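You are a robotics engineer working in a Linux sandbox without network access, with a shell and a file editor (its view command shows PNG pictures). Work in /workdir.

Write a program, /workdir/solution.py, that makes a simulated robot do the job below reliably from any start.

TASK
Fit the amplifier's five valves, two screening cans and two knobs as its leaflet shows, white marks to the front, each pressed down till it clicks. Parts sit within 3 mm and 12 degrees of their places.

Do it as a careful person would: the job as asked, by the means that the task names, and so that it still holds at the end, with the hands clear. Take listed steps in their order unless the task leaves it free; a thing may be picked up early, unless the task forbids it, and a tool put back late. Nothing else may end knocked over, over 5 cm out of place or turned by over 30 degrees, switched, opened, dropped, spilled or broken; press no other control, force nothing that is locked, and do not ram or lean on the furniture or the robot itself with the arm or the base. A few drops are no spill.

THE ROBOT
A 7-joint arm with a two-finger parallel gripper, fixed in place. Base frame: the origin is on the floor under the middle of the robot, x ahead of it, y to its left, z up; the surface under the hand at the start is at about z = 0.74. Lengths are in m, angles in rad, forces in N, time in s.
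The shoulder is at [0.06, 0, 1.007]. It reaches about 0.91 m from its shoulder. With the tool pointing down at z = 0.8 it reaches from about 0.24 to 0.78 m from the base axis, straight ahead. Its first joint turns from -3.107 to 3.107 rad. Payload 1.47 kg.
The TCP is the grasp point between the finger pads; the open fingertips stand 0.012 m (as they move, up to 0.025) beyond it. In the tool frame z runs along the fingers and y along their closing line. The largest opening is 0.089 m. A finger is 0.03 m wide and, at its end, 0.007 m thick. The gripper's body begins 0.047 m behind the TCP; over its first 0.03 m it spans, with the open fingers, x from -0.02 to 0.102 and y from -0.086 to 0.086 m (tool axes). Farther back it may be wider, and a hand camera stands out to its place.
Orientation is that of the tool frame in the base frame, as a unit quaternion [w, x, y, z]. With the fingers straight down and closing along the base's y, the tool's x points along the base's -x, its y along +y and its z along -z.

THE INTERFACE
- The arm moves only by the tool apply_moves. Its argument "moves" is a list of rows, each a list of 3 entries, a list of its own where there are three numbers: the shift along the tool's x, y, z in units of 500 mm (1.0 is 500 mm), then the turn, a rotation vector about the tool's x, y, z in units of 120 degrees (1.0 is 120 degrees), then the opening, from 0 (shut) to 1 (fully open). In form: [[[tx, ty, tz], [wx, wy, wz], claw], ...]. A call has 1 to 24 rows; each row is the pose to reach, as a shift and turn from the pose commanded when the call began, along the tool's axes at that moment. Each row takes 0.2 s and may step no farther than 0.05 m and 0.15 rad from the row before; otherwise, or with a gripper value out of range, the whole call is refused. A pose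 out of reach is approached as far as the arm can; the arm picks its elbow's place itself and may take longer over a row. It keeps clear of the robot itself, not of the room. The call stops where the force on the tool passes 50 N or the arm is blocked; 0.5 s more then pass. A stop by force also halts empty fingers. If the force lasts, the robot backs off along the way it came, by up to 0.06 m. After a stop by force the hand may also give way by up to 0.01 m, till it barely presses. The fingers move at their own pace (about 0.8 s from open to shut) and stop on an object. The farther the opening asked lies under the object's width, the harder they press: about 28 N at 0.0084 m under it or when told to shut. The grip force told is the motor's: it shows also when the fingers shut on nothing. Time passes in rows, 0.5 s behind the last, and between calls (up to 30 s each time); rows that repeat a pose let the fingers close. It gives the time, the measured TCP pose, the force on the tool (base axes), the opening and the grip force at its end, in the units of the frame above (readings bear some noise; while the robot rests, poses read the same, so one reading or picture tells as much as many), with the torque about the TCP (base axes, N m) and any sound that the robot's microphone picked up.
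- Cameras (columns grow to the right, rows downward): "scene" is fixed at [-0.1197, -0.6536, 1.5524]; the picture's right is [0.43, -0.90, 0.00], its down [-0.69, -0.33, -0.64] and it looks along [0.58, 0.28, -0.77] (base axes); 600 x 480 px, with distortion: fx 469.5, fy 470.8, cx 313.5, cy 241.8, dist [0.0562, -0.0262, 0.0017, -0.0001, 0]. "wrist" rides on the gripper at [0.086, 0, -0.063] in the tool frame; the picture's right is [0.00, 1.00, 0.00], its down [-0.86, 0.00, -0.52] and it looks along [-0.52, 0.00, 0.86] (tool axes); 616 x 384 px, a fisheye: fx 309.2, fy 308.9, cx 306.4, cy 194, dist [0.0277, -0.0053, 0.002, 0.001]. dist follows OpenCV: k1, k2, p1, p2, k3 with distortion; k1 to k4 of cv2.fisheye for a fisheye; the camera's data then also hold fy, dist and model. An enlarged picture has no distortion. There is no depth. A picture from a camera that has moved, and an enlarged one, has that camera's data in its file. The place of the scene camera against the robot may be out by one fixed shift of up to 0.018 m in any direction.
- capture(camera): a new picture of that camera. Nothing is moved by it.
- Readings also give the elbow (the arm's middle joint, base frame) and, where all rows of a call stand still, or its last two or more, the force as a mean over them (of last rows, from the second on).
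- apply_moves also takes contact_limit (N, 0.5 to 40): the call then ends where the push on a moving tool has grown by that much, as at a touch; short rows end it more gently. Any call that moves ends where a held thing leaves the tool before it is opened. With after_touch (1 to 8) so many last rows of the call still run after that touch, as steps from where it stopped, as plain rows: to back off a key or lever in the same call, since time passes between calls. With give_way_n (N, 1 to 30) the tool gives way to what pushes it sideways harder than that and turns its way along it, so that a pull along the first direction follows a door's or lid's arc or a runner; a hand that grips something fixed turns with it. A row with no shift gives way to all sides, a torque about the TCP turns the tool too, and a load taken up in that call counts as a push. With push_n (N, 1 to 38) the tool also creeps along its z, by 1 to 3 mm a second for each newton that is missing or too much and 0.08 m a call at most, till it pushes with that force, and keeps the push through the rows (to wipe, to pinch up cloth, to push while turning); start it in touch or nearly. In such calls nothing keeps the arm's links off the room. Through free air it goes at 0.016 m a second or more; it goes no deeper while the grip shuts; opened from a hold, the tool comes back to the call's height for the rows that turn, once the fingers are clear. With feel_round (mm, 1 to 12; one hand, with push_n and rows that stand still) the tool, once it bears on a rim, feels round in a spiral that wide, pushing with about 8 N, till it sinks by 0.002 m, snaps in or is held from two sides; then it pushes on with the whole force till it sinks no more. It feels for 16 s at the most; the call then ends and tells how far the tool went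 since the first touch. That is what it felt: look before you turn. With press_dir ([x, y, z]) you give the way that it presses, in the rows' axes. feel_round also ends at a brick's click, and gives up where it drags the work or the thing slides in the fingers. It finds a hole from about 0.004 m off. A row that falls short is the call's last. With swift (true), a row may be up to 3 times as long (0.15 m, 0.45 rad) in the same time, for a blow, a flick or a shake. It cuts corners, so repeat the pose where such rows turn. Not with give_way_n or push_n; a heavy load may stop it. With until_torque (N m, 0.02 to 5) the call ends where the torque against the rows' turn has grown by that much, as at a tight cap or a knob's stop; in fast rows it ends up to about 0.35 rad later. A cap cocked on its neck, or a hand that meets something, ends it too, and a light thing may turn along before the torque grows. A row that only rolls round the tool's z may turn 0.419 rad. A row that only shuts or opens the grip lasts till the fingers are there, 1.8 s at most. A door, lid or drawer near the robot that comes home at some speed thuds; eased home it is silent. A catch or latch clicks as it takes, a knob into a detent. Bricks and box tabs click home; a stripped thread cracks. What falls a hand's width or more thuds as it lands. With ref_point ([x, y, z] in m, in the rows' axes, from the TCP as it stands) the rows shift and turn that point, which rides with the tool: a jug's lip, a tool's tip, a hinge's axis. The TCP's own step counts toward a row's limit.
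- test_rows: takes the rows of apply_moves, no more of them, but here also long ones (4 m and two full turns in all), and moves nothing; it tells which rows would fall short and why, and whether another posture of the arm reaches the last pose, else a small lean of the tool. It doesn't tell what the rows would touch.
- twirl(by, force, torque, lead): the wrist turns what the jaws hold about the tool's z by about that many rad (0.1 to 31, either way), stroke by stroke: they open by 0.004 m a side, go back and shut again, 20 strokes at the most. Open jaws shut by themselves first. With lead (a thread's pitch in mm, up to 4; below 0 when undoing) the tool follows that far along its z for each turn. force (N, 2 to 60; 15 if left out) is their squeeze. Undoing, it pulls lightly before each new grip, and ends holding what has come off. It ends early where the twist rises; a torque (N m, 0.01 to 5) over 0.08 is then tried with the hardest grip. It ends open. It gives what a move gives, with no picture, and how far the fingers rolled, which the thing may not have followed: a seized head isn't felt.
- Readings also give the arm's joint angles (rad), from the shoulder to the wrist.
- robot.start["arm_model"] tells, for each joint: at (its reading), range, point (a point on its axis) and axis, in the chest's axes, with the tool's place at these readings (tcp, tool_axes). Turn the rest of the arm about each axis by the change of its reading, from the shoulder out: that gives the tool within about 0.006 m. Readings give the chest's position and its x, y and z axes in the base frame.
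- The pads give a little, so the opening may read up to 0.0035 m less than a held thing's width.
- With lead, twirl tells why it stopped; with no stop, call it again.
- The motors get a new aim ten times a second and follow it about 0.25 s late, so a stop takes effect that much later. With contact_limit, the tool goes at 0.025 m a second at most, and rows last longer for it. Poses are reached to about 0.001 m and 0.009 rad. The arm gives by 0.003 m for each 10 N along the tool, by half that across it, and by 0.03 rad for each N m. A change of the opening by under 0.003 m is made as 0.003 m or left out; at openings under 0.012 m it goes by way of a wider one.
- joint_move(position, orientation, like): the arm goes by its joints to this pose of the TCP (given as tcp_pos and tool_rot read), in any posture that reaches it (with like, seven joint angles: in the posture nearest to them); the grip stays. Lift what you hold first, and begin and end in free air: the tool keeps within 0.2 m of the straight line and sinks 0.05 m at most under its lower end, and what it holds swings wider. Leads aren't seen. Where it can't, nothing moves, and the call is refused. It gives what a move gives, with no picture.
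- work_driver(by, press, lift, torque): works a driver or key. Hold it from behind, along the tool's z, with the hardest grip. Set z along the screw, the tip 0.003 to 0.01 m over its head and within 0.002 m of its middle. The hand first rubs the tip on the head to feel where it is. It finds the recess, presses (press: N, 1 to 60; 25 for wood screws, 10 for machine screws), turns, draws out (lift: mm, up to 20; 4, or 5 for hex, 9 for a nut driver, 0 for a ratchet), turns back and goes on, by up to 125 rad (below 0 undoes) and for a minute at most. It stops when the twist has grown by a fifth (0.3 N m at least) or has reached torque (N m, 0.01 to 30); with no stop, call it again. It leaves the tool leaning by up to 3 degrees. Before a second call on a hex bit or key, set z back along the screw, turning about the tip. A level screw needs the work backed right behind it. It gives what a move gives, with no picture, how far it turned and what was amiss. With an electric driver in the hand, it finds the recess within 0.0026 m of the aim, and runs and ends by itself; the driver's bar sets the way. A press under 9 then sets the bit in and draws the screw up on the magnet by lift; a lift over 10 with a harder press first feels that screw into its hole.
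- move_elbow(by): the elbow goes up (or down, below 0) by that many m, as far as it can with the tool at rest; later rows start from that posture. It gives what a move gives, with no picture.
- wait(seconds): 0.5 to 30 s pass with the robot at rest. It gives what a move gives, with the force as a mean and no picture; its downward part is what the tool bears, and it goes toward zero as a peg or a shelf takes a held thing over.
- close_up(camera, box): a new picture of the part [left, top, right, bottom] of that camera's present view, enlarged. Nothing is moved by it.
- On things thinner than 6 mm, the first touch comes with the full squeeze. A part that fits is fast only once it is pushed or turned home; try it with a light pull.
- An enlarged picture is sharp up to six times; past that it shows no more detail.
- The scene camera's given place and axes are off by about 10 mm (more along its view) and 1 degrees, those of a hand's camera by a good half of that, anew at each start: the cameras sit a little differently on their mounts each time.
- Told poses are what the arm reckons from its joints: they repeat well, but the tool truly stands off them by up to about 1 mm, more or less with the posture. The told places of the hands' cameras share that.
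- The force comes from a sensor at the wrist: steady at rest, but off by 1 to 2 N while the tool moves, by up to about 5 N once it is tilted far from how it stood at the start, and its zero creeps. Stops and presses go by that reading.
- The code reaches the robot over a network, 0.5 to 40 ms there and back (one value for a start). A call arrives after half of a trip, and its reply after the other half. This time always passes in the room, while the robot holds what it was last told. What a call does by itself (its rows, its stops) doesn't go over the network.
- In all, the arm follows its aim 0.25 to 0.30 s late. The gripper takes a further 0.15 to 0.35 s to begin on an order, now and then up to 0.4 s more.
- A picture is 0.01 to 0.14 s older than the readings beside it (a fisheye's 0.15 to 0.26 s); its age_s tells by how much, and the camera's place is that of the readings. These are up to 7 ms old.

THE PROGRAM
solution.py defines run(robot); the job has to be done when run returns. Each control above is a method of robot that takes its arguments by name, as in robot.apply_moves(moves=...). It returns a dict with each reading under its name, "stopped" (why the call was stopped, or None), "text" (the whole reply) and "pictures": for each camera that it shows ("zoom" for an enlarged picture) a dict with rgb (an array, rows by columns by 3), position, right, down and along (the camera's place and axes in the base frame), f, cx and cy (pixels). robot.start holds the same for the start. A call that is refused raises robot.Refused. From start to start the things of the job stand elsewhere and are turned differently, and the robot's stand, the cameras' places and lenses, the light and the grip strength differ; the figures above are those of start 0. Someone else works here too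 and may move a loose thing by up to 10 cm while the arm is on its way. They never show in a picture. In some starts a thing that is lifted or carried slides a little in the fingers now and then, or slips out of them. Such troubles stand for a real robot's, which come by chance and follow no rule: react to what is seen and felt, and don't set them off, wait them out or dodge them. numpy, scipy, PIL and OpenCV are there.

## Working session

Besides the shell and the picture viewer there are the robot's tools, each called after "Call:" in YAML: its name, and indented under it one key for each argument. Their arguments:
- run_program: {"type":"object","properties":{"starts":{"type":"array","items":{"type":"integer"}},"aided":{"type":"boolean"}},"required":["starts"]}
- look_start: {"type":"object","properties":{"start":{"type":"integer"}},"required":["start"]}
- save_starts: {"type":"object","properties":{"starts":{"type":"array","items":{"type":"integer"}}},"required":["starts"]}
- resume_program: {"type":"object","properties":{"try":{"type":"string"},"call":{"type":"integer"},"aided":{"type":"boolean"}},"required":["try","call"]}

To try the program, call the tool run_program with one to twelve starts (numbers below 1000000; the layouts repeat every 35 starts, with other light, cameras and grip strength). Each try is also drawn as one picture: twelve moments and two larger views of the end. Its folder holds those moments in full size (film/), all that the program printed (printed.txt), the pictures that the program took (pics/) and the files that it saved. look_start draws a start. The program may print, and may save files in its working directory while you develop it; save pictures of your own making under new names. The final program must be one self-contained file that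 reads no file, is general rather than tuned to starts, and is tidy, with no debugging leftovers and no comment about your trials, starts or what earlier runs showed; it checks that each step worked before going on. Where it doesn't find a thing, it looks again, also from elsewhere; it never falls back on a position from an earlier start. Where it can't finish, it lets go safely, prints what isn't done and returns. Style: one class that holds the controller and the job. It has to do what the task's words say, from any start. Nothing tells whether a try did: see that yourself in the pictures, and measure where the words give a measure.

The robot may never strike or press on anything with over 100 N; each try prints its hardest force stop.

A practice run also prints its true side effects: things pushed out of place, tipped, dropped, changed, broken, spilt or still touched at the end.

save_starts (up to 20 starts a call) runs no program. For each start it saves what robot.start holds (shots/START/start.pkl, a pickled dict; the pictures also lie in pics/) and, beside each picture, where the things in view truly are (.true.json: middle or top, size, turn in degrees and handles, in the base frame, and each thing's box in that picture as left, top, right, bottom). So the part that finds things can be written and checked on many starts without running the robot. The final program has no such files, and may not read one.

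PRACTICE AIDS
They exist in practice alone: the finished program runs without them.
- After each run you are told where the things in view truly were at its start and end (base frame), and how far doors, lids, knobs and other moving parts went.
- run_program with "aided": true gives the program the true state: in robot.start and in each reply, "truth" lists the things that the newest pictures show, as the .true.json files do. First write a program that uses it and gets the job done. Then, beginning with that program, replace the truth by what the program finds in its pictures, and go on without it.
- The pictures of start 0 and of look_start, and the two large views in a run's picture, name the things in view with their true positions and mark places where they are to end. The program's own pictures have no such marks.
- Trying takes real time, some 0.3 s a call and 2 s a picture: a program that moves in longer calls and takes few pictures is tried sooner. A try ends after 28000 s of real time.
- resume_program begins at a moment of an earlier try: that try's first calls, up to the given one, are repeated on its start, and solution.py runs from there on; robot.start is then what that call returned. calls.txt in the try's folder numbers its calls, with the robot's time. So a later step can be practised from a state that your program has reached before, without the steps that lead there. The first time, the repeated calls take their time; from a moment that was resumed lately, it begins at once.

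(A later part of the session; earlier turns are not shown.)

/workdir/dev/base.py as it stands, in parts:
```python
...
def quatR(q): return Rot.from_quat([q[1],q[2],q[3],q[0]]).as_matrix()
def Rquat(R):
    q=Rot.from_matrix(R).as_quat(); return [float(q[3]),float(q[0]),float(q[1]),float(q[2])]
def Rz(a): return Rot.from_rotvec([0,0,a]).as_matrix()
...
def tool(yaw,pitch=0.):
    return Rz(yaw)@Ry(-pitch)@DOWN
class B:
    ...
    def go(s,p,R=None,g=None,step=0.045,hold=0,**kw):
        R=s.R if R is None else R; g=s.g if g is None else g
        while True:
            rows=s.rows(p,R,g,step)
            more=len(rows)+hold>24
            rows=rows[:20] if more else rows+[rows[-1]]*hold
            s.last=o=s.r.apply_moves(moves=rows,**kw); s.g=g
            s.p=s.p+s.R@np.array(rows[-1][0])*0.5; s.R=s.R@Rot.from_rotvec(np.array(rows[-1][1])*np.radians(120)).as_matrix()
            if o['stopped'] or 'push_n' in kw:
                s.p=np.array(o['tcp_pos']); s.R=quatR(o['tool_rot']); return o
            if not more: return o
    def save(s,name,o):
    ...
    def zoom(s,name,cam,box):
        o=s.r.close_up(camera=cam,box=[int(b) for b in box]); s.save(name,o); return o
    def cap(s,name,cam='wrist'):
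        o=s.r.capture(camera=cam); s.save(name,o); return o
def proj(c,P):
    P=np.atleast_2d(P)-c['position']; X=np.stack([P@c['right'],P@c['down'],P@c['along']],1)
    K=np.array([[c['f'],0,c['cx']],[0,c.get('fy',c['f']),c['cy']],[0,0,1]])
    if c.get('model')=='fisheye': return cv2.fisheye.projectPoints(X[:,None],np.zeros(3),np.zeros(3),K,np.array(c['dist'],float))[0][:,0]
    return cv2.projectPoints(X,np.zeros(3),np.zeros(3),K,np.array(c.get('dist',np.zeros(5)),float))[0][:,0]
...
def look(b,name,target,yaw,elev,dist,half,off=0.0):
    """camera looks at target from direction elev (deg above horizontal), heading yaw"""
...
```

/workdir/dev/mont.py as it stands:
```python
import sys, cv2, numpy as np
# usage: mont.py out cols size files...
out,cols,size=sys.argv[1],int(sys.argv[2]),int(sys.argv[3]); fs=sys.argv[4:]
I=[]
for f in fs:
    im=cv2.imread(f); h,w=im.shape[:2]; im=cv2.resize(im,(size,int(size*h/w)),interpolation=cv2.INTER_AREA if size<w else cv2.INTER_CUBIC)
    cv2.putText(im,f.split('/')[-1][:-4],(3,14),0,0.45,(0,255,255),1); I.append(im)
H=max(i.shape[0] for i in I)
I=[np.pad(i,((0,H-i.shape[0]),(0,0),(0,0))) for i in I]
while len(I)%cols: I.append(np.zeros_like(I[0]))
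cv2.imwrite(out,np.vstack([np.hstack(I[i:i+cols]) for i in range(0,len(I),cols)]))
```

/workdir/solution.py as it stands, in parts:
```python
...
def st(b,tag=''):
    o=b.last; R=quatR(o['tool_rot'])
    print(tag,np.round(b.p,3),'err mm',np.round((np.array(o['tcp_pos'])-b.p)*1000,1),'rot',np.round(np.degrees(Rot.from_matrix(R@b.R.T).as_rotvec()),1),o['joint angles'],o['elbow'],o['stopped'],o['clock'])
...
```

Call:
run_program:
  starts: [1]
  aided: true

```text
start 1: the program ran to its end; ended at 51 s after 40 calls; force stops 0; side effects: none; picture: runs/006_start1/film.png
truly, at the start (base frame, m): brown based valve middle [0.667, 0.104, 0.798], turned -69.0 degrees; black based valve middle [0.592, 0.103, 0.796], turned -39.0 degrees; black based valve middle [0.629, -0.347, 0.796], turned -137.0 degrees; red valve middle [0.554, -0.351, 0.784], turned -52.0 degrees; red valve middle [0.517, 0.102, 0.784], turned -124.0 degrees; screening can middle [0.614, 0.202, 0.76], turned 38.0 degrees; screening can middle [0.664, -0.467, 0.76], turned 151.0 degrees; pointer knob middle [0.517, 0.215, 0.749], turned 129.0 degrees; pointer knob middle [0.409, -0.422, 0.749], turned -42.0 degrees; short valve rack middle [0.592, -0.349, 0.751], turned -87.0 degrees; amplifier chassis middle [0.6, -0.12, 0.792], turned -90.0 degrees; amplifier leaflet middle [0.834, -0.122, 0.873], turned -92.0 degrees
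truly, at the end (base frame, m): brown based valve middle [0.667, 0.104, 0.798], turned -69.0 degrees; black based valve middle [0.592, 0.103, 0.796], turned -39.0 degrees; black based valve middle [0.629, -0.347, 0.796], turned -137.0 degrees; red valve middle [0.554, -0.351, 0.784], turned -52.0 degrees; red valve middle [0.517, 0.102, 0.784], turned -124.0 degrees; screening can middle [0.614, 0.202, 0.76], turned 38.0 degrees; screening can middle [0.664, -0.467, 0.76], turned 151.0 degrees; pointer knob middle [0.517, 0.215, 0.749], turned 129.0 degrees; pointer knob middle [0.409, -0.422, 0.749], turned -42.0 degrees; short valve rack middle [0.592, -0.349, 0.751], turned -87.0 degrees; amplifier chassis middle [0.6, -0.12, 0.792], turned -90.0 degrees; amplifier leaflet middle [0.834, -0.122, 0.873], turned -92.0 degrees; spare choke middle [0.91, -0.52, 0.763], turned -78.0 degrees
er chassis', 'centre': [0.6, -0.12, 0.792], 'size': [0.344, 0.194, 0.104], 'yaw': -90.0, 'tilt': 0, 'foot_top_z': [0.74, 0.844]}, {'name': 'amplifier leaflet', 'centre': [0.834, -0.122, 0.873], 'size': [0.42, 0.193, 0.265], 'yaw': -92.0, 'tilt': 0, 'foot_top_z': [0.74, 1.005]}, {'name': 'spare choke', 'centre': [0.91, -0.52, 0.763], 'size': [0.064, 0.046, 0.046], 'yaw': -78.0, 'tilt': 0, 'foot_top_z': [0.74, 0.786]}], 'pictures': {}}
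{'stopped': None, 'text': 'every row is in reach', 'every row is in reach': '', 'truth': [{'name': 'brown based valve', 'centre': [0.667, 0.104, 0.798], 'size': [0.042, 0.041, 0.1], 'yaw': -69.0, 'tilt': 0, 'foot_top_z': [0.748, 0.848]}, {'name': 'black based valve', 'centre': [0.592, 0.103, 0.796], 'size': [0.032, 0.032, 0.096], 'yaw': -39.0, 'tilt': 0, 'foot_top_z': [0.748, 0.844]}, {'name': 'black based valve', 'centre': [0.629, -0.347, 0.796], 'size': [0.032, 0.032, 0.096], 'yaw': -137.0, 'tilt': 0, 'foot_top_z': [0.748, 0.844]}, {'name': 'red valve', 'centre': [0.554, -0.351, 0.784], 'size': [0.032, 0.032, 0.072], 'yaw': -52.0, 'tilt': 0, 'foot_top_z': [0.748, 0.82]}, {'name': 'red valve', 'centre': [0.517, 0.102, 0.784], 'size': [0.032, 0.032, 0.072], 'yaw': -124.0, 'tilt': 0, 'foot_top_z': [0.748, 0.82]}, {'name': 'screening can', 'centre': [0.614, 0.202, 0.76], 'size': [0.041, 0.041, 0.08], 'yaw': 38.0, 'tilt': 90, 'foot_top_z': [0.74, 0.781]}, {'name': 'screening can', 'centre': [0.664, -0.467, 0.76], 'size': [0.041, 0.041, 0.08], 'yaw': 151.0, 'tilt': 90, 'foot_top_z': [0.74, 0.781]}, {'name': 'pointer knob', 'centre': [0.517, 0.215, 0.749], 'size': [0.032, 0.034, 0.019], 'yaw': 129.0, 'tilt': 0, 'foot_top_z': [0.74, 0.759]}, {'name': 'pointer knob', 'centre': [0.409, -0.422, 0.749], 'size': [0.032, 0.034, 0.019], 'yaw': -42.0, 'tilt': 0, 'foot_top_z': [0.74, 0.759]}, {'name': 'short valve rack', 'centre': [0.592, -0.349, 0.751], 'size': [0.064, 0.15, 0.022], 'yaw': -87.0, 'tilt': 0, 'foot_top_z': [0.74, 0.762]}, {'name': 'amplifier chassis', 'centre': [0.6, -0.12, 0.792], 'size': [0.344, 0.194, 0.104], 'yaw': -90.0, 'tilt': 0, 'foot_top_z': [0.74, 0.844]}, {'name': 'amplifier leaflet', 'centre': [0.834, -0.122, 0.873], 'size': [0.42, 0.193, 0.265], 'yaw': -92.0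, 'tilt': 0, 'foot_top_z': [0.74, 1.005]}, {'name': 'spare choke', 'centre': [0.91, -0.52, 0.763], 'size': [0.064, 0.046, 0.046], 'yaw': -78.0, 'tilt': 0, 'foot_top_z': [0.74, 0.786]}], 'pictures': {}}
1.0 0.0888 0.0
0.55 0.0488 0.1
0.35 0.0307 0.1
0 0.0 22.8
```

```bash
cd /workdir; cut -c1-330 runs/006_start1/printed.txt | head -21; python3 dev/mont.py view/a.png 3 450 runs/006_start1/g{0,1,3,4,5}_zoom.png runs/006_start1/w2_wrist.png
```

```text
 [ 0.55 -0.3   0.98] err mm [ 0.6  0.4 -0.3] rot [ 0.1  0.1 -0.1] [-0.531, 0.351, -0.021, 1.55, 0.009, 1.243, 2.59] [0.1891, -0.077, 1.2641] None 1.6
 [ 0.55 -0.1   0.98] err mm [0.3 0.6 0.4] rot [ 0.   0.  -0.1] [-0.288, 0.094, 0.091, 1.892, -0.009, 1.157, 2.95] [0.1369, -0.018, 1.2939] None 3.5
 [ 0.55 -0.    0.98] err mm [ 0.1  0.5 -0.4] rot [ 0.   0.1 -0.1] [1.005, 0.117, -1.045, 1.932, 0.112, 1.155, 3.061] [0.1309, 0.0269, 1.2951] None 5.6
 [0.55 0.1  0.98] err mm [0.2 0.4 0.3] rot [ 0.   0.1 -0.1] [1.429, 0.365, -1.386, 1.876, 0.384, 1.222, 3.063] [0.127, 0.1048, 1.277] None 7.1
 [0.55 0.2  0.98] err mm [-0.1  0.9  0.5] rot [ 0.   0.1 -0.2] [1.508, 0.682, -1.468, 1.723, 0.691, 1.389, 3.065] [0.124, 0.185, 1.2308] None 8.6
 [0.55 0.3  0.98] err mm [0.  0.6 0. ] rot [ 0.   0.1 -0.2] [1.457, 1.19, -1.763, 1.459, 1.204, 1.792, 3.065] [0.1421, 0.261, 1.1249] None 10.2
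 [0.55 0.1  0.98] err mm [-0.1  0.4 -0.3] rot [ 0.1  0.1 -0.2] [1.37, 1.147, -1.847, 1.799, 1.091, 1.721, 2.62] [0.162, 0.2459, 1.141] None 12.1
 [ 0.55 -0.1   0.98] err mm [-0.2 -0.2  0.1] rot [ 0.1  0.1 -0.2] [0.997, 1.047, -1.791, 1.808, 1.011, 1.639, 2.257] [0.2379, 0.1801, 1.1629] None 14.0
 [ 0.55 -0.3   0.98] err mm [ 0.2 -0.1 -0.4] rot [ 0.1 -0.  -0.2] [0.384, 0.997, -1.576, 1.478, 1.0, 1.627, 2.033] [0.308, 0.043, 1.166] None 16.0
 [ 0.7  -0.3   0.98] err mm [-23.6   1.3  -0.2] rot [0.  0.  0.1] [-0.278, 1.166, -1.201, 0.358, 1.087, 1.827, 2.519] [0.313, -0.1229, 1.1049] None 17.9
 [ 0.7  -0.1   0.98] err mm [-23.4   1.1   0.2] rot [-0.1  0.1  0.1] [0.548, 0.986, -1.389, 1.19, 0.963, 1.637, 2.532] [0.2998, 0.0859, 1.1611] None 20.1
 [ 0.7  -0.    0.98] err mm [-23.9   0.7   0.4] rot [-0.1  0.1  0.1] [0.749, 0.983, -1.417, 1.243, 0.965, 1.632, 2.674] [0.2771, 0.131, 1.1629] None 21.6
 [0.7  0.1  0.98] err mm [-24.    0.9   0.2] rot [-0.1  0.2  0.1] [0.871, 1.004, -1.414, 1.187, 0.988, 1.653, 2.847] [0.2623, 0.1589, 1.1581] None 23.1
 [0.7  0.2  0.98] err mm [-24.    0.6   0.5] rot [-0.1  0.2  0.1] [0.894, 1.03, -1.34, 1.004, 0.997, 1.686, 3.061] [0.261, 0.1691, 1.147] None 24.6
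 [0.7  0.3  0.98] err mm [-23.9 -72.1   0. ] rot [-0.1 -0.2  0. ] [0.873, 1.328, -1.892, 0.913, 1.567, 1.967, 3.061] [0.2791, 0.1831, 1.0932] None 25.6
 [0.7  0.1  0.98] err mm [-23.9 -72.8  -0.1] rot [ 0.  -0.2 -0.1] [0.749, 1.358, -1.923, 1.22, 1.482, 1.967, 2.616] [0.2999, 0.156, 1.0871] None 27.6
 [ 0.7  -0.1   0.98] err mm [-23.8 -72.   -0.2] rot [ 0.  -0.2  0. ] [0.344, 1.318, -1.862, 1.063, 1.485, 1.941, 2.37] [0.3402, 0.047, 1.0951] None 29.5
 [ 0.7  -0.3   0.98] err mm [-24.8  -0.8  -1. ] rot [ 0.  -0.3  0. ] [-0.349, 1.234, -1.676, 0.229, 1.595, 1.918, 2.552] [0.2999, -0.143, 1.109] None 31.2
{'stopped': None, 'text': 'would fall short: row 1, 2, 3 (row 1: joint 4 at its end (1 is at the shoulder); short by 0.091 m and 0.157 rad; another posture of the arm reaches the last pose)', 'would fall short': 'row 1, 2, 3 (row 1: joint 4 at its end (1 is at the shoulder); short by 0.091 m and 0.157 rad; another posture of the
{'stopped': None, 'text': 'would fall short: row 1, 2, 3 (row 1: the arm is stretched; short by 0.15 m and 0.0 rad; no clear posture reaches the last pose from here)', 'would fall short': 'row 1, 2, 3 (row 1: the arm is stretched; short by 0.15 m and 0.0 rad; no clear posture reaches the last pose from here)', 'truth': [{'name':
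{'stopped': None, 'text': 'every row is in reach', 'every row is in reach': '', 'truth': [{'name': 'brown based valve', 'centre': [0.667, 0.104, 0.798], 'size': [0.042, 0.041, 0.1], 'yaw': -69.0, 'tilt': 0, 'foot_top_z': [0.748, 0.848]}, {'name': 'black based valve', 'centre': [0.592, 0.103, 0.796], 'size': [0.032, 0.032, 0.096]
```

View /workdir/view/a.png

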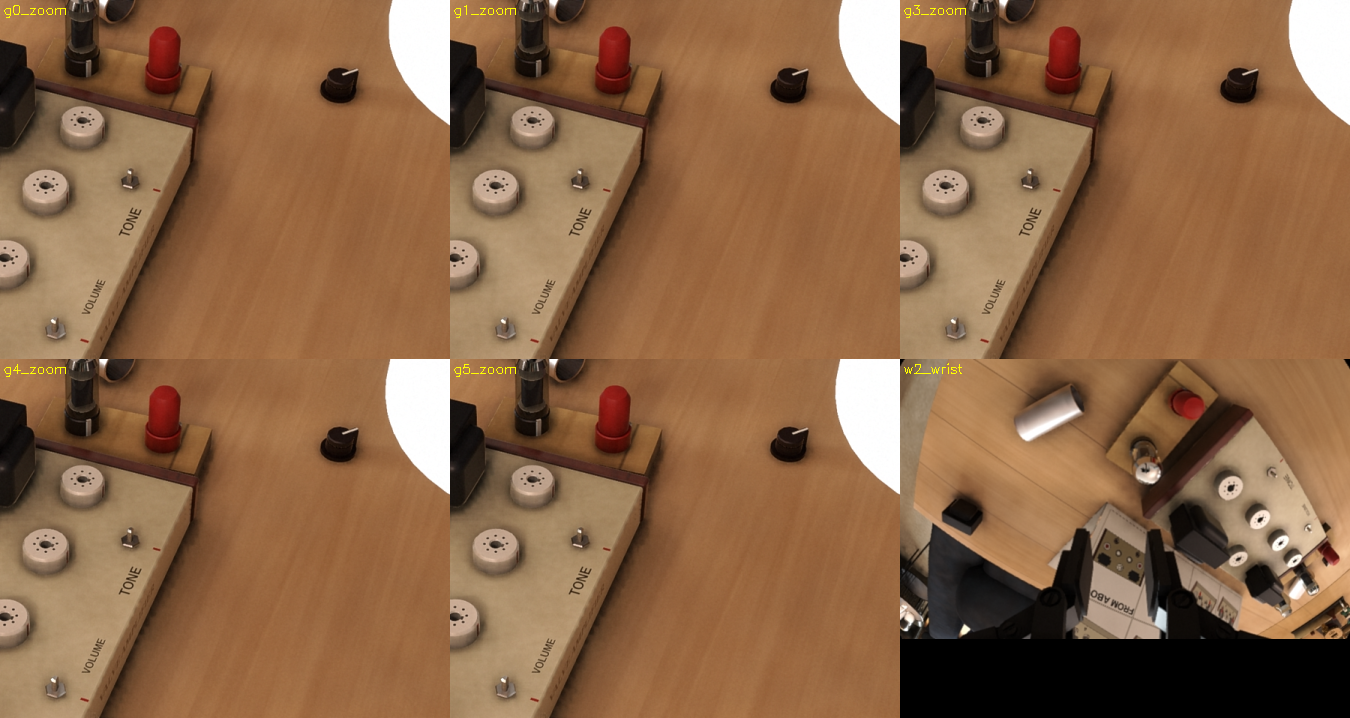

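```bash
cd /workdir; python3 - <<'E'
s=open('dev/base.py').read()
old=s[s.index("            s.p=s.p+s.R@np.array(rows"):s.index("            if not more: return o")]
s=s.replace(old,"""            s.p=np.array(o['tcp_pos']); s.R=quatR(o['tool_rot']); it+=1
            if o['stopped'] or it>3: return o
""").replace("        while True:\n            rows=s.rows","        it=0\n        while True:\n            rows=s.rows")
open('dev/base.py','w').write(s)
E
cat dev/base.py > solution.py; cat >> solution.py <<'E'
def run(robot):
    b=B(robot)
    C=np.array([0.6,-0.12,0.80])
    for k,(yaw,el,d) in enumerate([(10,60,0.26),(10,85,0.24),(10,45,0.30),(50,65,0.26),(90,65,0.26),(135,80,0.26),(-20,65,0.26),(10,70,0.20)]):
        look(b,f'cal{k}',C+[0.0,0,0],yaw,el,d,0.16,off=-8); print(b.last['joint angles'],b.last['tcp_pos'])
    b.go([0.45,-0.05,1.0],tool(1.2))
    b.go([0.40,0.05,0.90],tool(1.2))
    c=b.cap('s','scene')['pictures']['scene']
    u=proj(c,b.p+[0,0,0.06])[0]
    for j,yaw in enumerate((0.2,1.77)):
      b.go(b.p,tool(yaw))
      for k,g in enumerate((1.0,0.5,0.0)):
        b.go(b.p,g=g,hold=6); print(g,b.last['gripper_width'],b.last['gripper_force'],b.p)
        o=b.zoom(f'g{j}{k}','scene',[u[0]-90,u[1]-90,u[0]+90,u[1]+90]); pickle.dump(b.last,open(f'g{j}{k}_st.pkl','wb'))
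        if j==0: b.zoom(f'w{k}','wrist',[156,140,456,383])
E
```

```text
(no output)
```

Call:
run_program:
  starts: [1]

```text
start 1: the program crashed; ended at 3 s after 5 calls; force stops 0; side effects: none; picture: runs/007_start1/film.png
truly, at the start (base frame, m): brown based valve middle [0.667, 0.104, 0.798], turned -69.0 degrees; black based valve middle [0.592, 0.103, 0.796], turned -39.0 degrees; black based valve middle [0.629, -0.347, 0.796], turned -137.0 degrees; red valve middle [0.554, -0.351, 0.784], turned -52.0 degrees; red valve middle [0.517, 0.102, 0.784], turned -124.0 degrees; screening can middle [0.614, 0.202, 0.76], turned 38.0 degrees; screening can middle [0.664, -0.467, 0.76], turned 151.0 degrees; pointer knob middle [0.517, 0.215, 0.749], turned 129.0 degrees; pointer knob middle [0.409, -0.422, 0.749], turned -42.0 degrees; short valve rack middle [0.592, -0.349, 0.751], turned -87.0 degrees; amplifier chassis middle [0.6, -0.12, 0.792], turned -90.0 degrees; amplifier leaflet middle [0.834, -0.122, 0.873], turned -92.0 degrees
truly, at the end (base frame, m): brown based valve middle [0.667, 0.104, 0.798], turned -69.0 degrees; black based valve middle [0.592, 0.103, 0.796], turned -39.0 degrees; black based valve middle [0.629, -0.347, 0.796], turned -137.0 degrees; red valve middle [0.554, -0.351, 0.784], turned -52.0 degrees; red valve middle [0.517, 0.102, 0.784], turned -124.0 degrees; screening can middle [0.614, 0.202, 0.76], turned 38.0 degrees; screening can middle [0.664, -0.467, 0.76], turned 151.0 degrees; pointer knob middle [0.517, 0.215, 0.749], turned 129.0 degrees; pointer knob middle [0.409, -0.422, 0.749], turned -42.0 degrees; amplifier chassis middle [0.6, -0.12, 0.792], turned -90.0 degrees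; short valve rack middle [0.592, -0.349, 0.751], turned -87.0 degrees; amplifier leaflet middle [0.834, -0.122, 0.873], turned -92.0 degrees; long valve rack middle [0.592, 0.103, 0.751], turned -89.0 degrees
cal0 tcp [ 0.546 -0.13   0.949]
Traceback (most recent call last):
  File "solution.py", line 59, in run
    look(b,f'cal{k}',C+[0.0,0,0],yaw,el,d,0.16,off=-8); print(b.last['joint angles'],b.last['tcp_pos'])
    ~~~~^^^^^^^^^^^^^^^^^^^^^^^^^^^^^^^^^^^^^^^^^^^^^^
  File "solution.py", line 54, in look
    return b.zoom(name,'wrist',[u[0]-h,u[1]-h,u[0]+h,u[1]+h])
           ~~~~~~^^^^^^^^^^^^^^^^^^^^^^^^^^^^^^^^^^^^^^^^^^^^
  File "solution.py", line 33, in zoom
    o=s.r.close_up(camera=cam,box=[int(b) for b in box]); s.save(name,o); return o
Refused: 426 is not a number from 0 to 384
```

```bash
cd /workdir; python3 - <<'E'
for f in ('dev/base.py','solution.py'):
    s=open(f).read()
    s=s.replace("    return b.zoom(name,'wrist',[u[0]-h,u[1]-h,u[0]+h,u[1]+h])","    v=min(h,u[1],384-u[1])\n    return b.zoom(name,'wrist',[u[0]-h,u[1]-v,u[0]+h,u[1]+v])")
    open(f,'w').write(s)
E
```

```text
(no output)
```

Call:
run_program:
  starts: [1]
  aided: true

```text
start 1: the program ran to its end; ended at 56 s after 60 calls; force stops 0; side effects: none; picture: runs/008_start1/film.png
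truly, at the start (base frame, m): brown based valve middle [0.667, 0.104, 0.798], turned -69.0 degrees; black based valve middle [0.592, 0.103, 0.796], turned -39.0 degrees; black based valve middle [0.629, -0.347, 0.796], turned -137.0 degrees; red valve middle [0.554, -0.351, 0.784], turned -52.0 degrees; red valve middle [0.517, 0.102, 0.784], turned -124.0 degrees; screening can middle [0.614, 0.202, 0.76], turned 38.0 degrees; screening can middle [0.664, -0.467, 0.76], turned 151.0 degrees; pointer knob middle [0.517, 0.215, 0.749], turned 129.0 degrees; pointer knob middle [0.409, -0.422, 0.749], turned -42.0 degrees; short valve rack middle [0.592, -0.349, 0.751], turned -87.0 degrees; amplifier chassis middle [0.6, -0.12, 0.792], turned -90.0 degrees; amplifier leaflet middle [0.834, -0.122, 0.873], turned -92.0 degrees
truly, at the end (base frame, m): brown based valve middle [0.667, 0.104, 0.798], turned -69.0 degrees; black based valve middle [0.592, 0.103, 0.796], turned -39.0 degrees; black based valve middle [0.629, -0.347, 0.796], turned -137.0 degrees; red valve middle [0.554, -0.351, 0.784], turned -52.0 degrees; red valve middle [0.517, 0.102, 0.784], turned -124.0 degrees; screening can middle [0.614, 0.202, 0.76], turned 38.0 degrees; screening can middle [0.664, -0.467, 0.76], turned 151.0 degrees; pointer knob middle [0.517, 0.215, 0.749], turned 129.0 degrees; long valve rack middle [0.592, 0.103, 0.751], turned -89.0 degrees; amplifier chassis middle [0.6, -0.12, 0.792], turned -90.0 degrees
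cal0 tcp [ 0.546 -0.13   0.949]
[-0.349, 0.239, 0.127, 1.773, -0.091, 1.281, 2.772] [0.5454, -0.1287, 0.9495]
cal1 tcp [ 0.615 -0.117  0.939]
[-0.141, 1.079, 0.063, 0.445, -0.241, 2.161, 2.789] [0.6092, -0.1176, 0.9469]
cal2 tcp [ 0.482 -0.141  0.958]
[-0.281, -0.129, -0.065, 2.232, 0.054, 0.956, 2.59] [0.4815, -0.1414, 0.9577]
cal3 tcp [ 0.573 -0.152  0.953]
[-0.199, 0.314, 0.0, 1.669, -0.229, 1.283, 2.149] [0.572, -0.1533, 0.9537]
cal4 tcp [ 0.6   -0.162  0.953]
[-0.307, 0.281, 0.115, 1.751, -0.311, 1.079, 1.52] [0.5997, -0.1619, 0.9537]
cal5 tcp [ 0.601 -0.121  0.959]
[-0.297, 0.056, 0.148, 2.147, -0.56, 0.592, 1.058] [0.6009, -0.1201, 0.9591]
cal6 tcp [ 0.561 -0.106  0.953]
[0.389, 0.45, -0.764, 1.585, 0.302, 1.48, 3.067] [0.5606, -0.1063, 0.9537]
cal7 tcp [ 0.592 -0.121  0.9  ]
[0.279, 0.667, -0.639, 1.405, 0.222, 1.487, 2.608] [0.5918, -0.1211, 0.8998]
1.0 0.0888 0.0 [0.3992 0.0495 0.9009]
0.5 0.0439 0.1 [0.3992 0.0495 0.9009]
0.0 0.0 21.3 [0.3992 0.0495 0.9009]
1.0 0.0888 0.0 [0.3988 0.0496 0.9005]
0.5 0.0446 0.0 [0.3988 0.0496 0.9005]
0.0 0.0 22.5 [0.3988 0.0496 0.9005]
```

```bash
cd /workdir; cat > dev/grip_view.py <<'E'
import sys; sys.path.insert(0,'dev')
from base import *
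r='runs/008_start1/'
for j in (0,1):
  for k in range(3):
    c=pickle.load(open(r+f'g{j}{k}.pkl','rb'))['pictures']['zoom']; st=pickle.load(open(r+f'g{j}{k}_st.pkl','rb'))
    im=c['rgb'][:,:,::-1].copy(); R=quatR(st['tool_rot']); p=np.array(st['tcp_pos'])
    for z in np.arange(-0.16,0.03,0.02):
        for t in np.arange(-0.1,0.11,0.02):
            q=np.array([0,t,z]) if j==0 else np.array([0,t,z])
            if j==0: q=np.array([t,0,z])
            u=proj(c,p+R@q)[0]; cv2.circle(im,tuple(int(x) for x in u),2,(0,255,0) if abs(t)>1e-6 and abs(z)>1e-6 else (0,0,255),-1)
    cv2.imwrite(f'view/g{j}{k}.png',im)
E
python3 dev/grip_view.py; python3 dev/mont.py view/a.png 3 560 view/g0?.png view/g1?.png runs/008_start1/w1_zoom.png runs/008_start1/cal{0,4}_zoom.png
```

```text
(no output)
```

View /workdir/view/a.png

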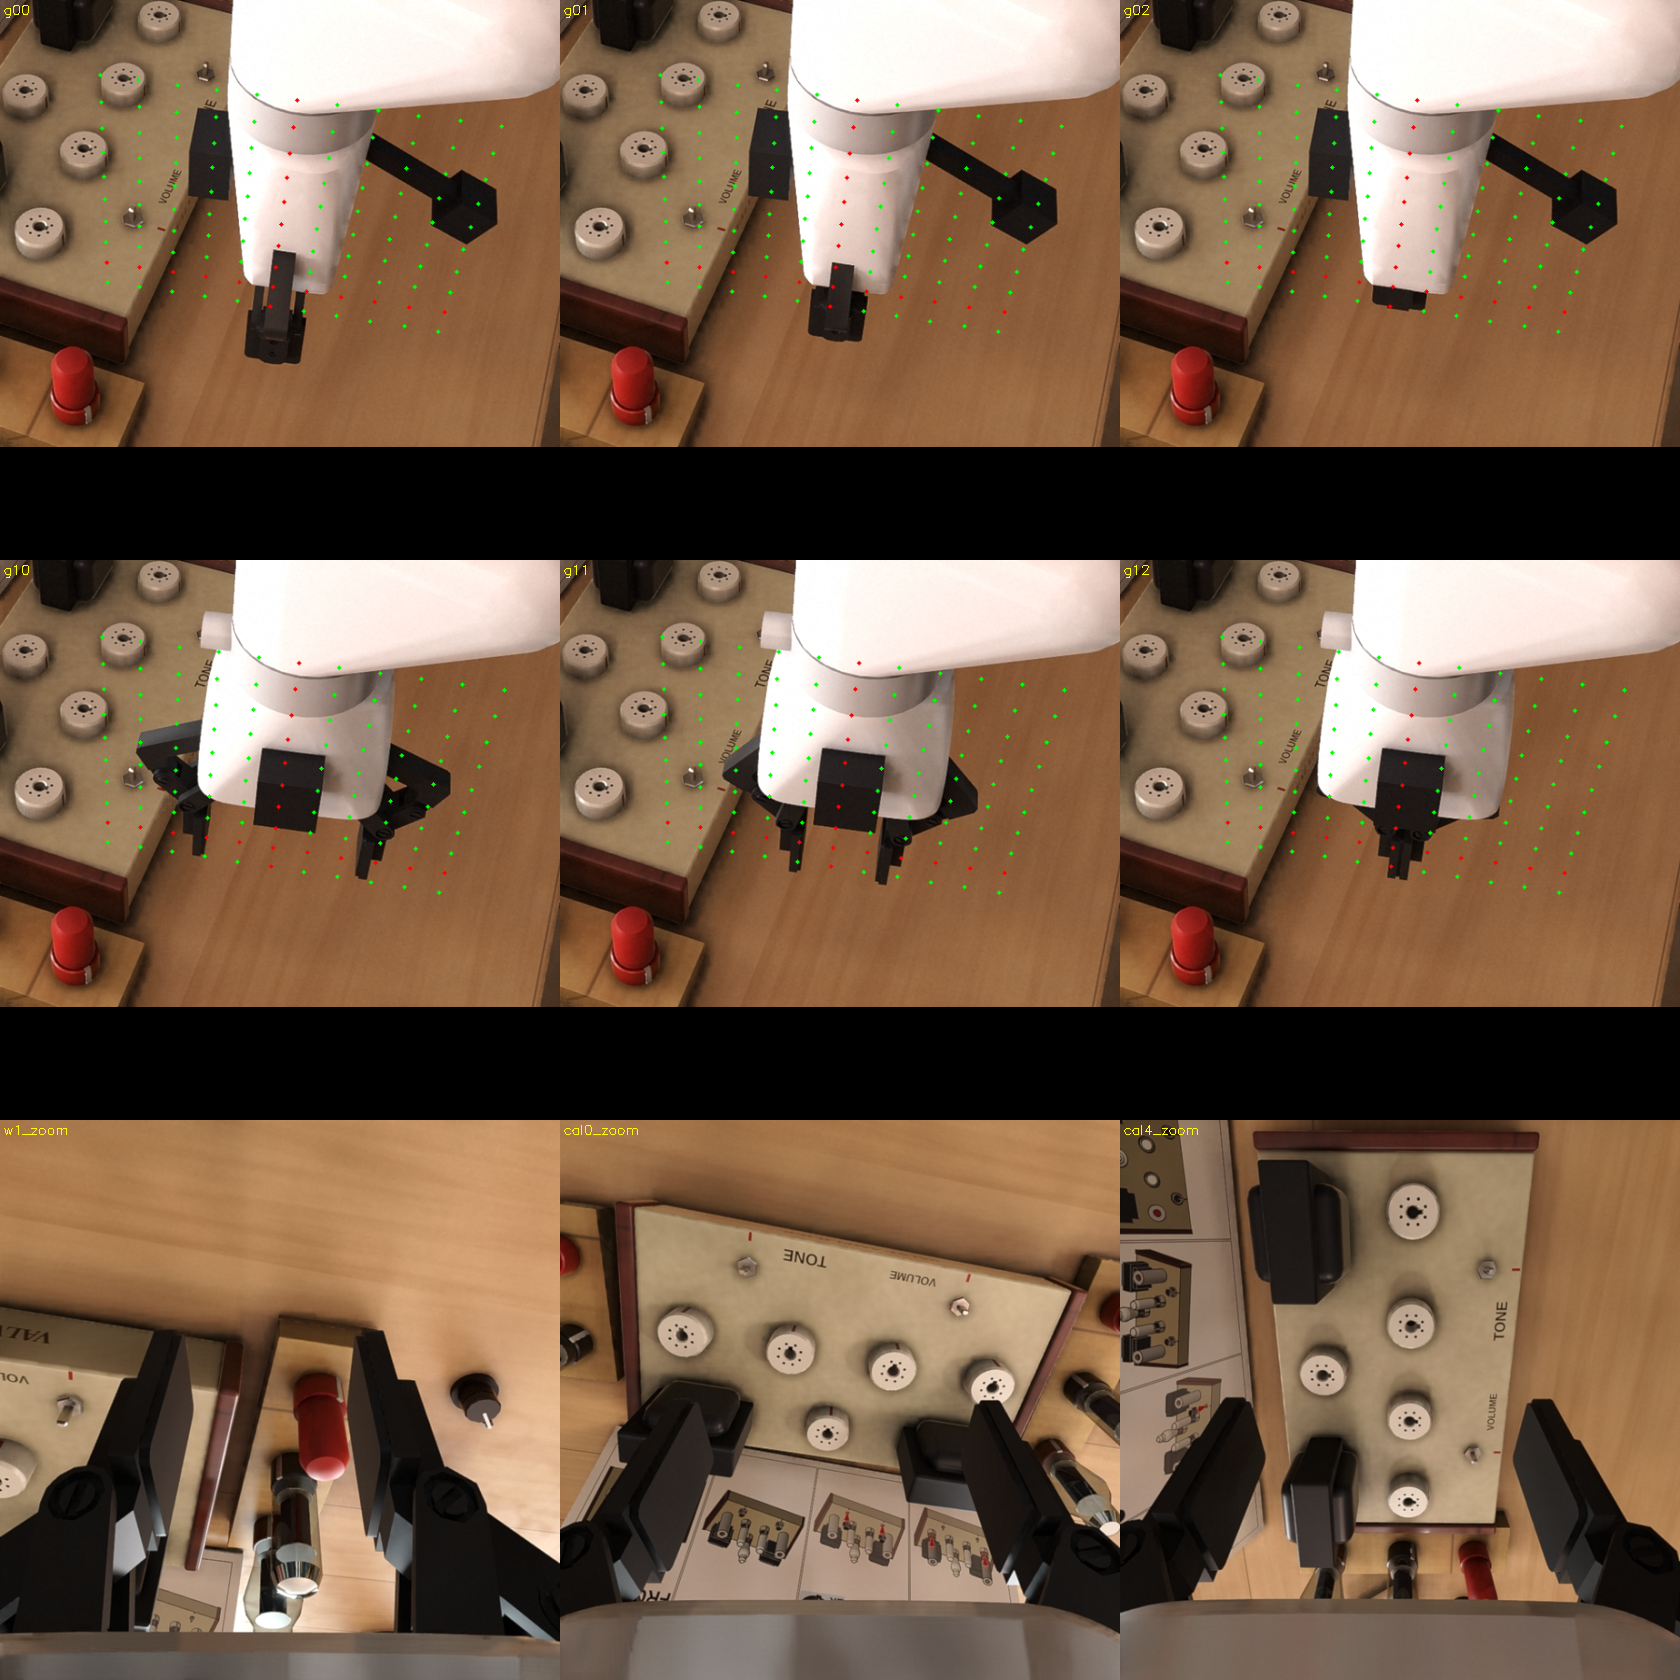

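```bash
cd /workdir; cat > dev/cal.py <<'E'
import sys; sys.path.insert(0,'dev')
from base import *
from scipy.optimize import least_squares
r='runs/008_start1/'
SO=np.array([[-.1125,-.012],[-.0375,-.012],[.0375,-.012],[.1125,-.012],[0,.052]])
C=np.array([0.6,-0.12]); A=Rz(-np.pi/2)
ang=np.radians(22.5+45*np.arange(8)); PIN=np.stack([np.cos(ang),np.sin(ang),0*ang],1)
def patch(c,P,half,res,A):
    t=np.arange(-half,half+res/2,res); X,Y=np.meshgrid(t,t)
    Q=P+np.stack([X,Y,0*X],-1).reshape(-1,3)@A.T
    u=proj(c,Q).reshape(len(t),len(t),2).astype(np.float32)
    return cv2.remap(cv2.cvtColor(c['rgb'],cv2.COLOR_RGB2GRAY).astype(np.float32),u[...,0],u[...,1],cv2.INTER_CUBIC),u
res=0.0002
t=np.arange(-0.013,0.013+res/2,res); X,Y=np.meshgrid(t,t)
T=np.ones_like(X,np.float32); T[np.hypot(X,Y)<0.004]=0.2
for p in PIN*0.0087: T[np.hypot(X-p[0],Y-p[1])<0.0011]=0
T=cv2.GaussianBlur(T,(0,0),1.5)
obs=[]; cams=[]
for k in range(8):
    c=pickle.load(open(r+f'cal{k}.pkl','rb'))['pictures']['zoom']; cams.append(c)
    for i,s in enumerate(SO):
        P=np.r_[C,0.80]+A@np.r_[s,0]
        im,u=patch(c,P,0.033,res,A)
        m=cv2.matchTemplate(im,T,cv2.TM_CCOEFF_NORMED); _,v,_,loc=cv2.minMaxLoc(m)
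        cx,cy=loc[0]+len(t)//2,loc[1]+len(t)//2
        if v<0.6: print(k,i,'miss',v); continue
        for j,p in enumerate(PIN*0.0087/res):
            x,y=cx+p[0],cy+p[1]
            for it in range(3):
                w=cv2.getRectSubPix(im,(21,21),(float(x),float(y))); gx,gy=np.meshgrid(np.arange(21)-10,np.arange(21)-10)
                rr=np.hypot(gx,gy); bg=np.median(w[(rr>8)&(rr<10)]); d=np.clip(0.9*bg-w,0,None)*(rr<9)
                x+=(d*gx).sum()/d.sum(); y+=(d*gy).sum()/d.sum()
            uu=[cv2.getRectSubPix(np.ascontiguousarray(u[...,a]),(1,1),(float(x),float(y)))[0,0] for a in (0,1)]
            obs.append((k,i,j,*uu))
obs=np.array(obs); K,I,J=obs[:,:3].astype(int).T
def camof(c,h):
    M=np.stack([c['right'],c['down'],c['along']],1); c=dict(c)
    c['position']=c['position']+M@h[:3]; M=M@Rot.from_rotvec(h[3:6]).as_matrix(); c['right'],c['down'],c['along']=M.T
    return c
def f(x,free):
    h=x[:6]; so=x[6:16].reshape(5,2); z=x[16]; rp=x[17]; out=[]
    for k,c in enumerate(cams):
        m=K==k; c=camof(c,h)
        if free: c=camof(c,x[18+6*k:24+6*k])
        P=np.r_[C,z]+(np.c_[so[I[m]],np.zeros(m.sum())]+PIN[J[m]]*rp)@A.T
        out.append((proj(c,P)-obs[m,3:]).ravel())
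    if free: out.append((x[18:].reshape(-1,6)/[5e-4,5e-4,5e-4,1e-3,1e-3,1e-3]).ravel()*0.15)
    return np.concatenate(out)
np.set_printoptions(suppress=True,precision=2,linewidth=150)
x0=np.r_[np.zeros(6),SO.ravel(),0.8,0.0087]
for free in (0,1):
    s=least_squares(f,np.r_[x0,np.zeros(48*free)],args=(free,),x_scale=1e-3,loss='soft_l1',f_scale=0.3); x=s.x
    print('rms',np.sqrt(np.mean(s.fun**2)),'h',x[:3]*1e3,np.degrees(x[3:6]),'\n',x[6:16].reshape(5,2).T*1e3,x[16:18]*1e3)
    if free: print(x[18:].reshape(-1,6)*1e3)
E
python3 dev/cal.py
```

```text
1 0 miss 0.5412314534187317
6 3 miss 0.3133604824542999
rms 0.17393993708164895 h [  4.1    1.3  -10.55] [ 0.11 -0.14 -0.14] 
 [[-120.25  -40.19   39.87  119.95    0.16]
 [ -11.51  -11.84  -12.17  -12.51   56.05]] [802.56   8.76]
rms 0.030310629553353386 h [  2.95   1.16 -10.28] [ 0.12  0.07 -0.35] 
 [[-120.21  -40.11   39.99  120.07   -0.02]
 [ -12.01  -12.03  -12.07  -12.1    56.03]] [802.12   8.76]
[[-0.07 -0.08  0.34 -0.07  0.06  0.27]
 [ 0.13  0.03 -0.92 -0.13 -0.27 -0.58]
 [-0.3   0.    0.11  0.16  0.29  0.69]
 [-0.19 -0.12 -0.09  0.29 -0.15 -0.02]
 [ 0.16  0.07  0.17  0.04  0.28  0.31]
 [ 0.03  0.12 -0.05 -0.3  -0.14  0.07]
 [ 0.03 -0.06  0.02 -0.22  0.03 -0.11]
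 [ 0.19  0.04  0.2   0.24 -0.1  -0.63]]
```

```bash
cd /workdir; cat >> dev/base.py <<'E'
def camof(c,h):
    M=np.stack([c['right'],c['down'],c['along']],1); c=dict(c)
    c['position']=c['position']+M@h[:3]; M=M@Rot.from_rotvec(h[3:6]).as_matrix(); c['right'],c['down'],c['along']=M.T
    return c
H1=np.r_[np.array([3.0,1.16,-10.3])*1e-3,np.radians([0.12,0.07,-0.35])]
E
cat > dev/side.py <<'E'
import sys; sys.path.insert(0,'dev')
from base import *
def side(c,P,z0,z1,half,res=0.0002,flat=False):
    d=np.array(P[:2])-c['position'][:2]; d/=np.linalg.norm(d); e=np.array([d[1],-d[0],0])
    t=np.arange(-half,half+res/2,res); z=np.arange(z1,z0-res/2,-res); T,Z=np.meshgrid(t,z)
    Q=np.r_[P[:2],0]+T[...,None]*e+Z[...,None]*[0,0,1]
    u=proj(c,Q.reshape(-1,3)).reshape(*T.shape,2).astype(np.float32)
    im=cv2.remap(c['rgb'][:,:,::-1],u[...,0],u[...,1],cv2.INTER_CUBIC)
    im=(255*(im/255.)**0.6).astype(np.uint8)
    for zz in np.arange(np.ceil(z0*200)/200,z1,0.005):
        y=int(round((z1-zz)/res)); cv2.line(im,(0,y),(12,y),(0,255,255)); cv2.putText(im,f'{zz*1000:.0f}',(14,y+4),0,0.35,(0,255,255))
        for tt in np.arange(-0.02,0.021,0.005): cv2.circle(im,(int(round((tt+half)/res)),y),1,(0,255,0) if abs(tt)>1e-6 else (255,0,255),-1)
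    return im
if __name__=='__main__':
    L=lambda n: camof(pickle.load(open(f'runs/005_start1/{n}.pkl','rb'))['pictures']['zoom'],H1)
    ims=[side(L('v1'),[0.517,0.102],0.74,0.86,0.03),side(L('v2'),[0.592,0.103],0.74,0.86,0.03),side(L('v3'),[0.667,0.104],0.74,0.86,0.03)]
    a=np.vstack([side(L('k1'),[0.409,-0.422],0.72,0.7799,0.03),side(L('s3'),[0.534,-0.04],0.76,0.82,0.03)])
    b=np.vstack([side(L('s1'),[0.588,-0.08],0.755,0.8149,0.03),side(L('s2'),[0.534,-0.04],0.76,0.82,0.03)])
    cv2.imwrite('view/a.png',np.hstack([i[:600] for i in ims+[a,b]]))
E
python3 dev/side.py
```

```text
(no output)
```

View /workdir/view/a.png

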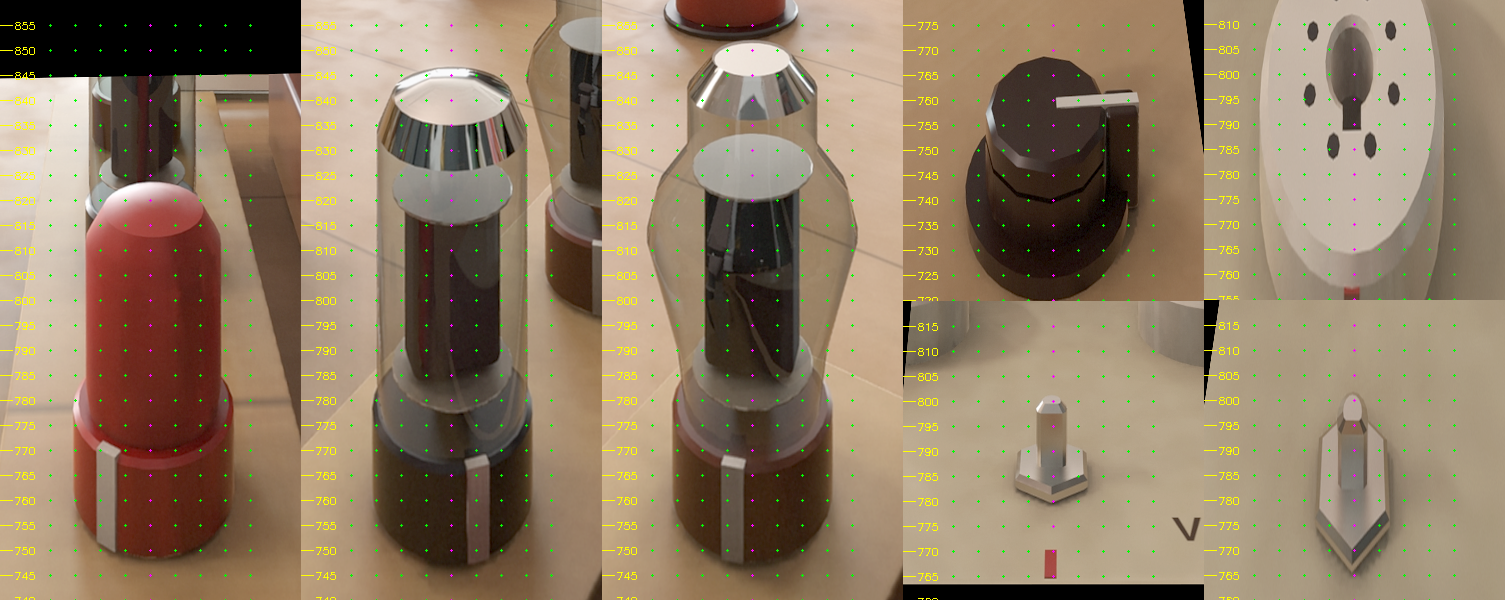

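```bash
cd /workdir; cat >> dev/base.py <<'E'
class Kin:
    def __init__(s,start):
        m=start['arm_model']; s.at=np.array(m['at']); s.lim=np.array(m['range']); o=np.array(start['chest position'])
        s.pt=np.array(m['point'])+o; s.ax=np.array(m['axis']); s.ax/=np.linalg.norm(s.ax,axis=1)[:,None]
        s.p0=np.array(m['tcp'])+o; s.R0=np.array(m['tool_axes']).T
    def fk(s,q):
        R=np.eye(3); t=np.zeros(3); P=[]; A=[]
        for i in range(7):
            P.append(R@s.pt[i]+t); A.append(R@s.ax[i])
            Ri=Rot.from_rotvec(s.ax[i]*(q[i]-s.at[i])).as_matrix(); t=t+R@(s.pt[i]-Ri@s.pt[i]); R=R@Ri
        return R@s.p0+t,R@s.R0,np.array(P),np.array(A)
    def ik(s,p,R):
        q=np.array([np.arctan2(p[1],p[0]-0.06),0.4,0,1.5,0,1.2,0])
        _,R1,_,_=s.fk(q); w=R1.T@R[:,0]; q[6]=np.arctan2(w[1],w[0])
        for it in range(40):
            p1,R1,P,A=s.fk(q); e=np.r_[p-p1,0.3*Rot.from_matrix(R@R1.T).as_rotvec()]
            if np.linalg.norm(e)<1e-4: break
            J=np.vstack([np.cross(A,p1-P).T,0.3*A.T]); J[:,2]=0
            q=q+np.clip(J.T@np.linalg.solve(J@J.T+1e-4*np.eye(6),e),-0.4,0.4)
        q[6]=(q[6]+np.pi)%(2*np.pi)-np.pi
        return q,np.linalg.norm(e)
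def jm(b,kin,p,R):
    q,e=kin.ik(np.array(p),R); t=b.last['clock']
    o=b.last=b.r.joint_move(position=[float(x) for x in p],orientation=Rquat(R),like=[float(x) for x in q])
    b.p=np.array(o['tcp_pos']); b.R=quatR(o['tool_rot'])
    print('jm',q.round(2),round(e,4),'->',o['joint angles'],'dt',round(o['clock']-t,1),((b.p-p)*1e3).round(1),o['stopped'])
def rep(b,tag=''):
    o=b.last; print(tag,o['clock'],o['tcp_pos'],'F',o['force'],'T',o['wrist_torque'],'w',o['gripper_width'],o['gripper_force'],o['stopped'],{k:v for k,v in o.items() if k not in ('stopped','clock','tcp_pos','tool_rot','force','wrist_torque','gripper_width','gripper_force','joint angles','elbow','chest position','chest axes','truth','pictures','text') and 'joints allow' not in k})
E
cat dev/base.py > solution.py; cat >> solution.py <<'E'
def run(robot):
    b=B(robot); kin=Kin(robot.start)
    jobs=[('bro',[0.667,0.104],-69,[0.656,-0.12],0.854,0.026),('bla',[0.592,0.103],-39,[0.588,-0.08],0.835,0.030),('red',[0.517,0.102],-124,[0.588,0.0],0.815,0.027)]
    for n,P,yaw,S,zg,w in jobs:
        off=np.radians(15)
        R=tool(np.radians(yaw+90)+off)
        jm(b,kin,[*P,0.95],R)
        b.go([*P,0.90],R,g=(w+0.02)/0.089,hold=2); b.go([*P,zg],R,contact_limit=8); rep(b,'down')
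        b.go(b.p,g=0,hold=3); rep(b,'grip')
        b.zoom(n+'0','wrist',[220,110,392,300])
        b.go([*P,zg+0.05],R,step=0.01); rep(b,'lift')
        b.go([*P,1.0],R)
        b.zoom(n+'1','wrist',[220,110,392,300])
        R=tool(off); zs=zg+0.04
        jm(b,kin,[*S,1.0],R)
        b.go([*S,zs+0.03],R,hold=2); b.go([*S,zs+0.02],R,hold=2); rep(b,'hover')
        b.zoom(n+'2','wrist',[220,110,392,300])
        for k in range(30):
            b.last=o=robot.apply_moves(moves=[[[0,0,0.001/0.5*(2 if k<3 else 1)],[0,0,0],0]]*2); rep(b,f'  dz {(o["tcp_pos"][2]-zs)*1000:.1f}')
            if abs(o['force'][2])>38 or 'click' in o['text']: break
        b.p=np.array(o['tcp_pos'])
        b.zoom(n+'3','wrist',[220,110,392,300])
        b.go(b.p,g=(w+0.016)/0.089,hold=3); b.go([*S,1.0],R)
E
```

```text
(no output)
```

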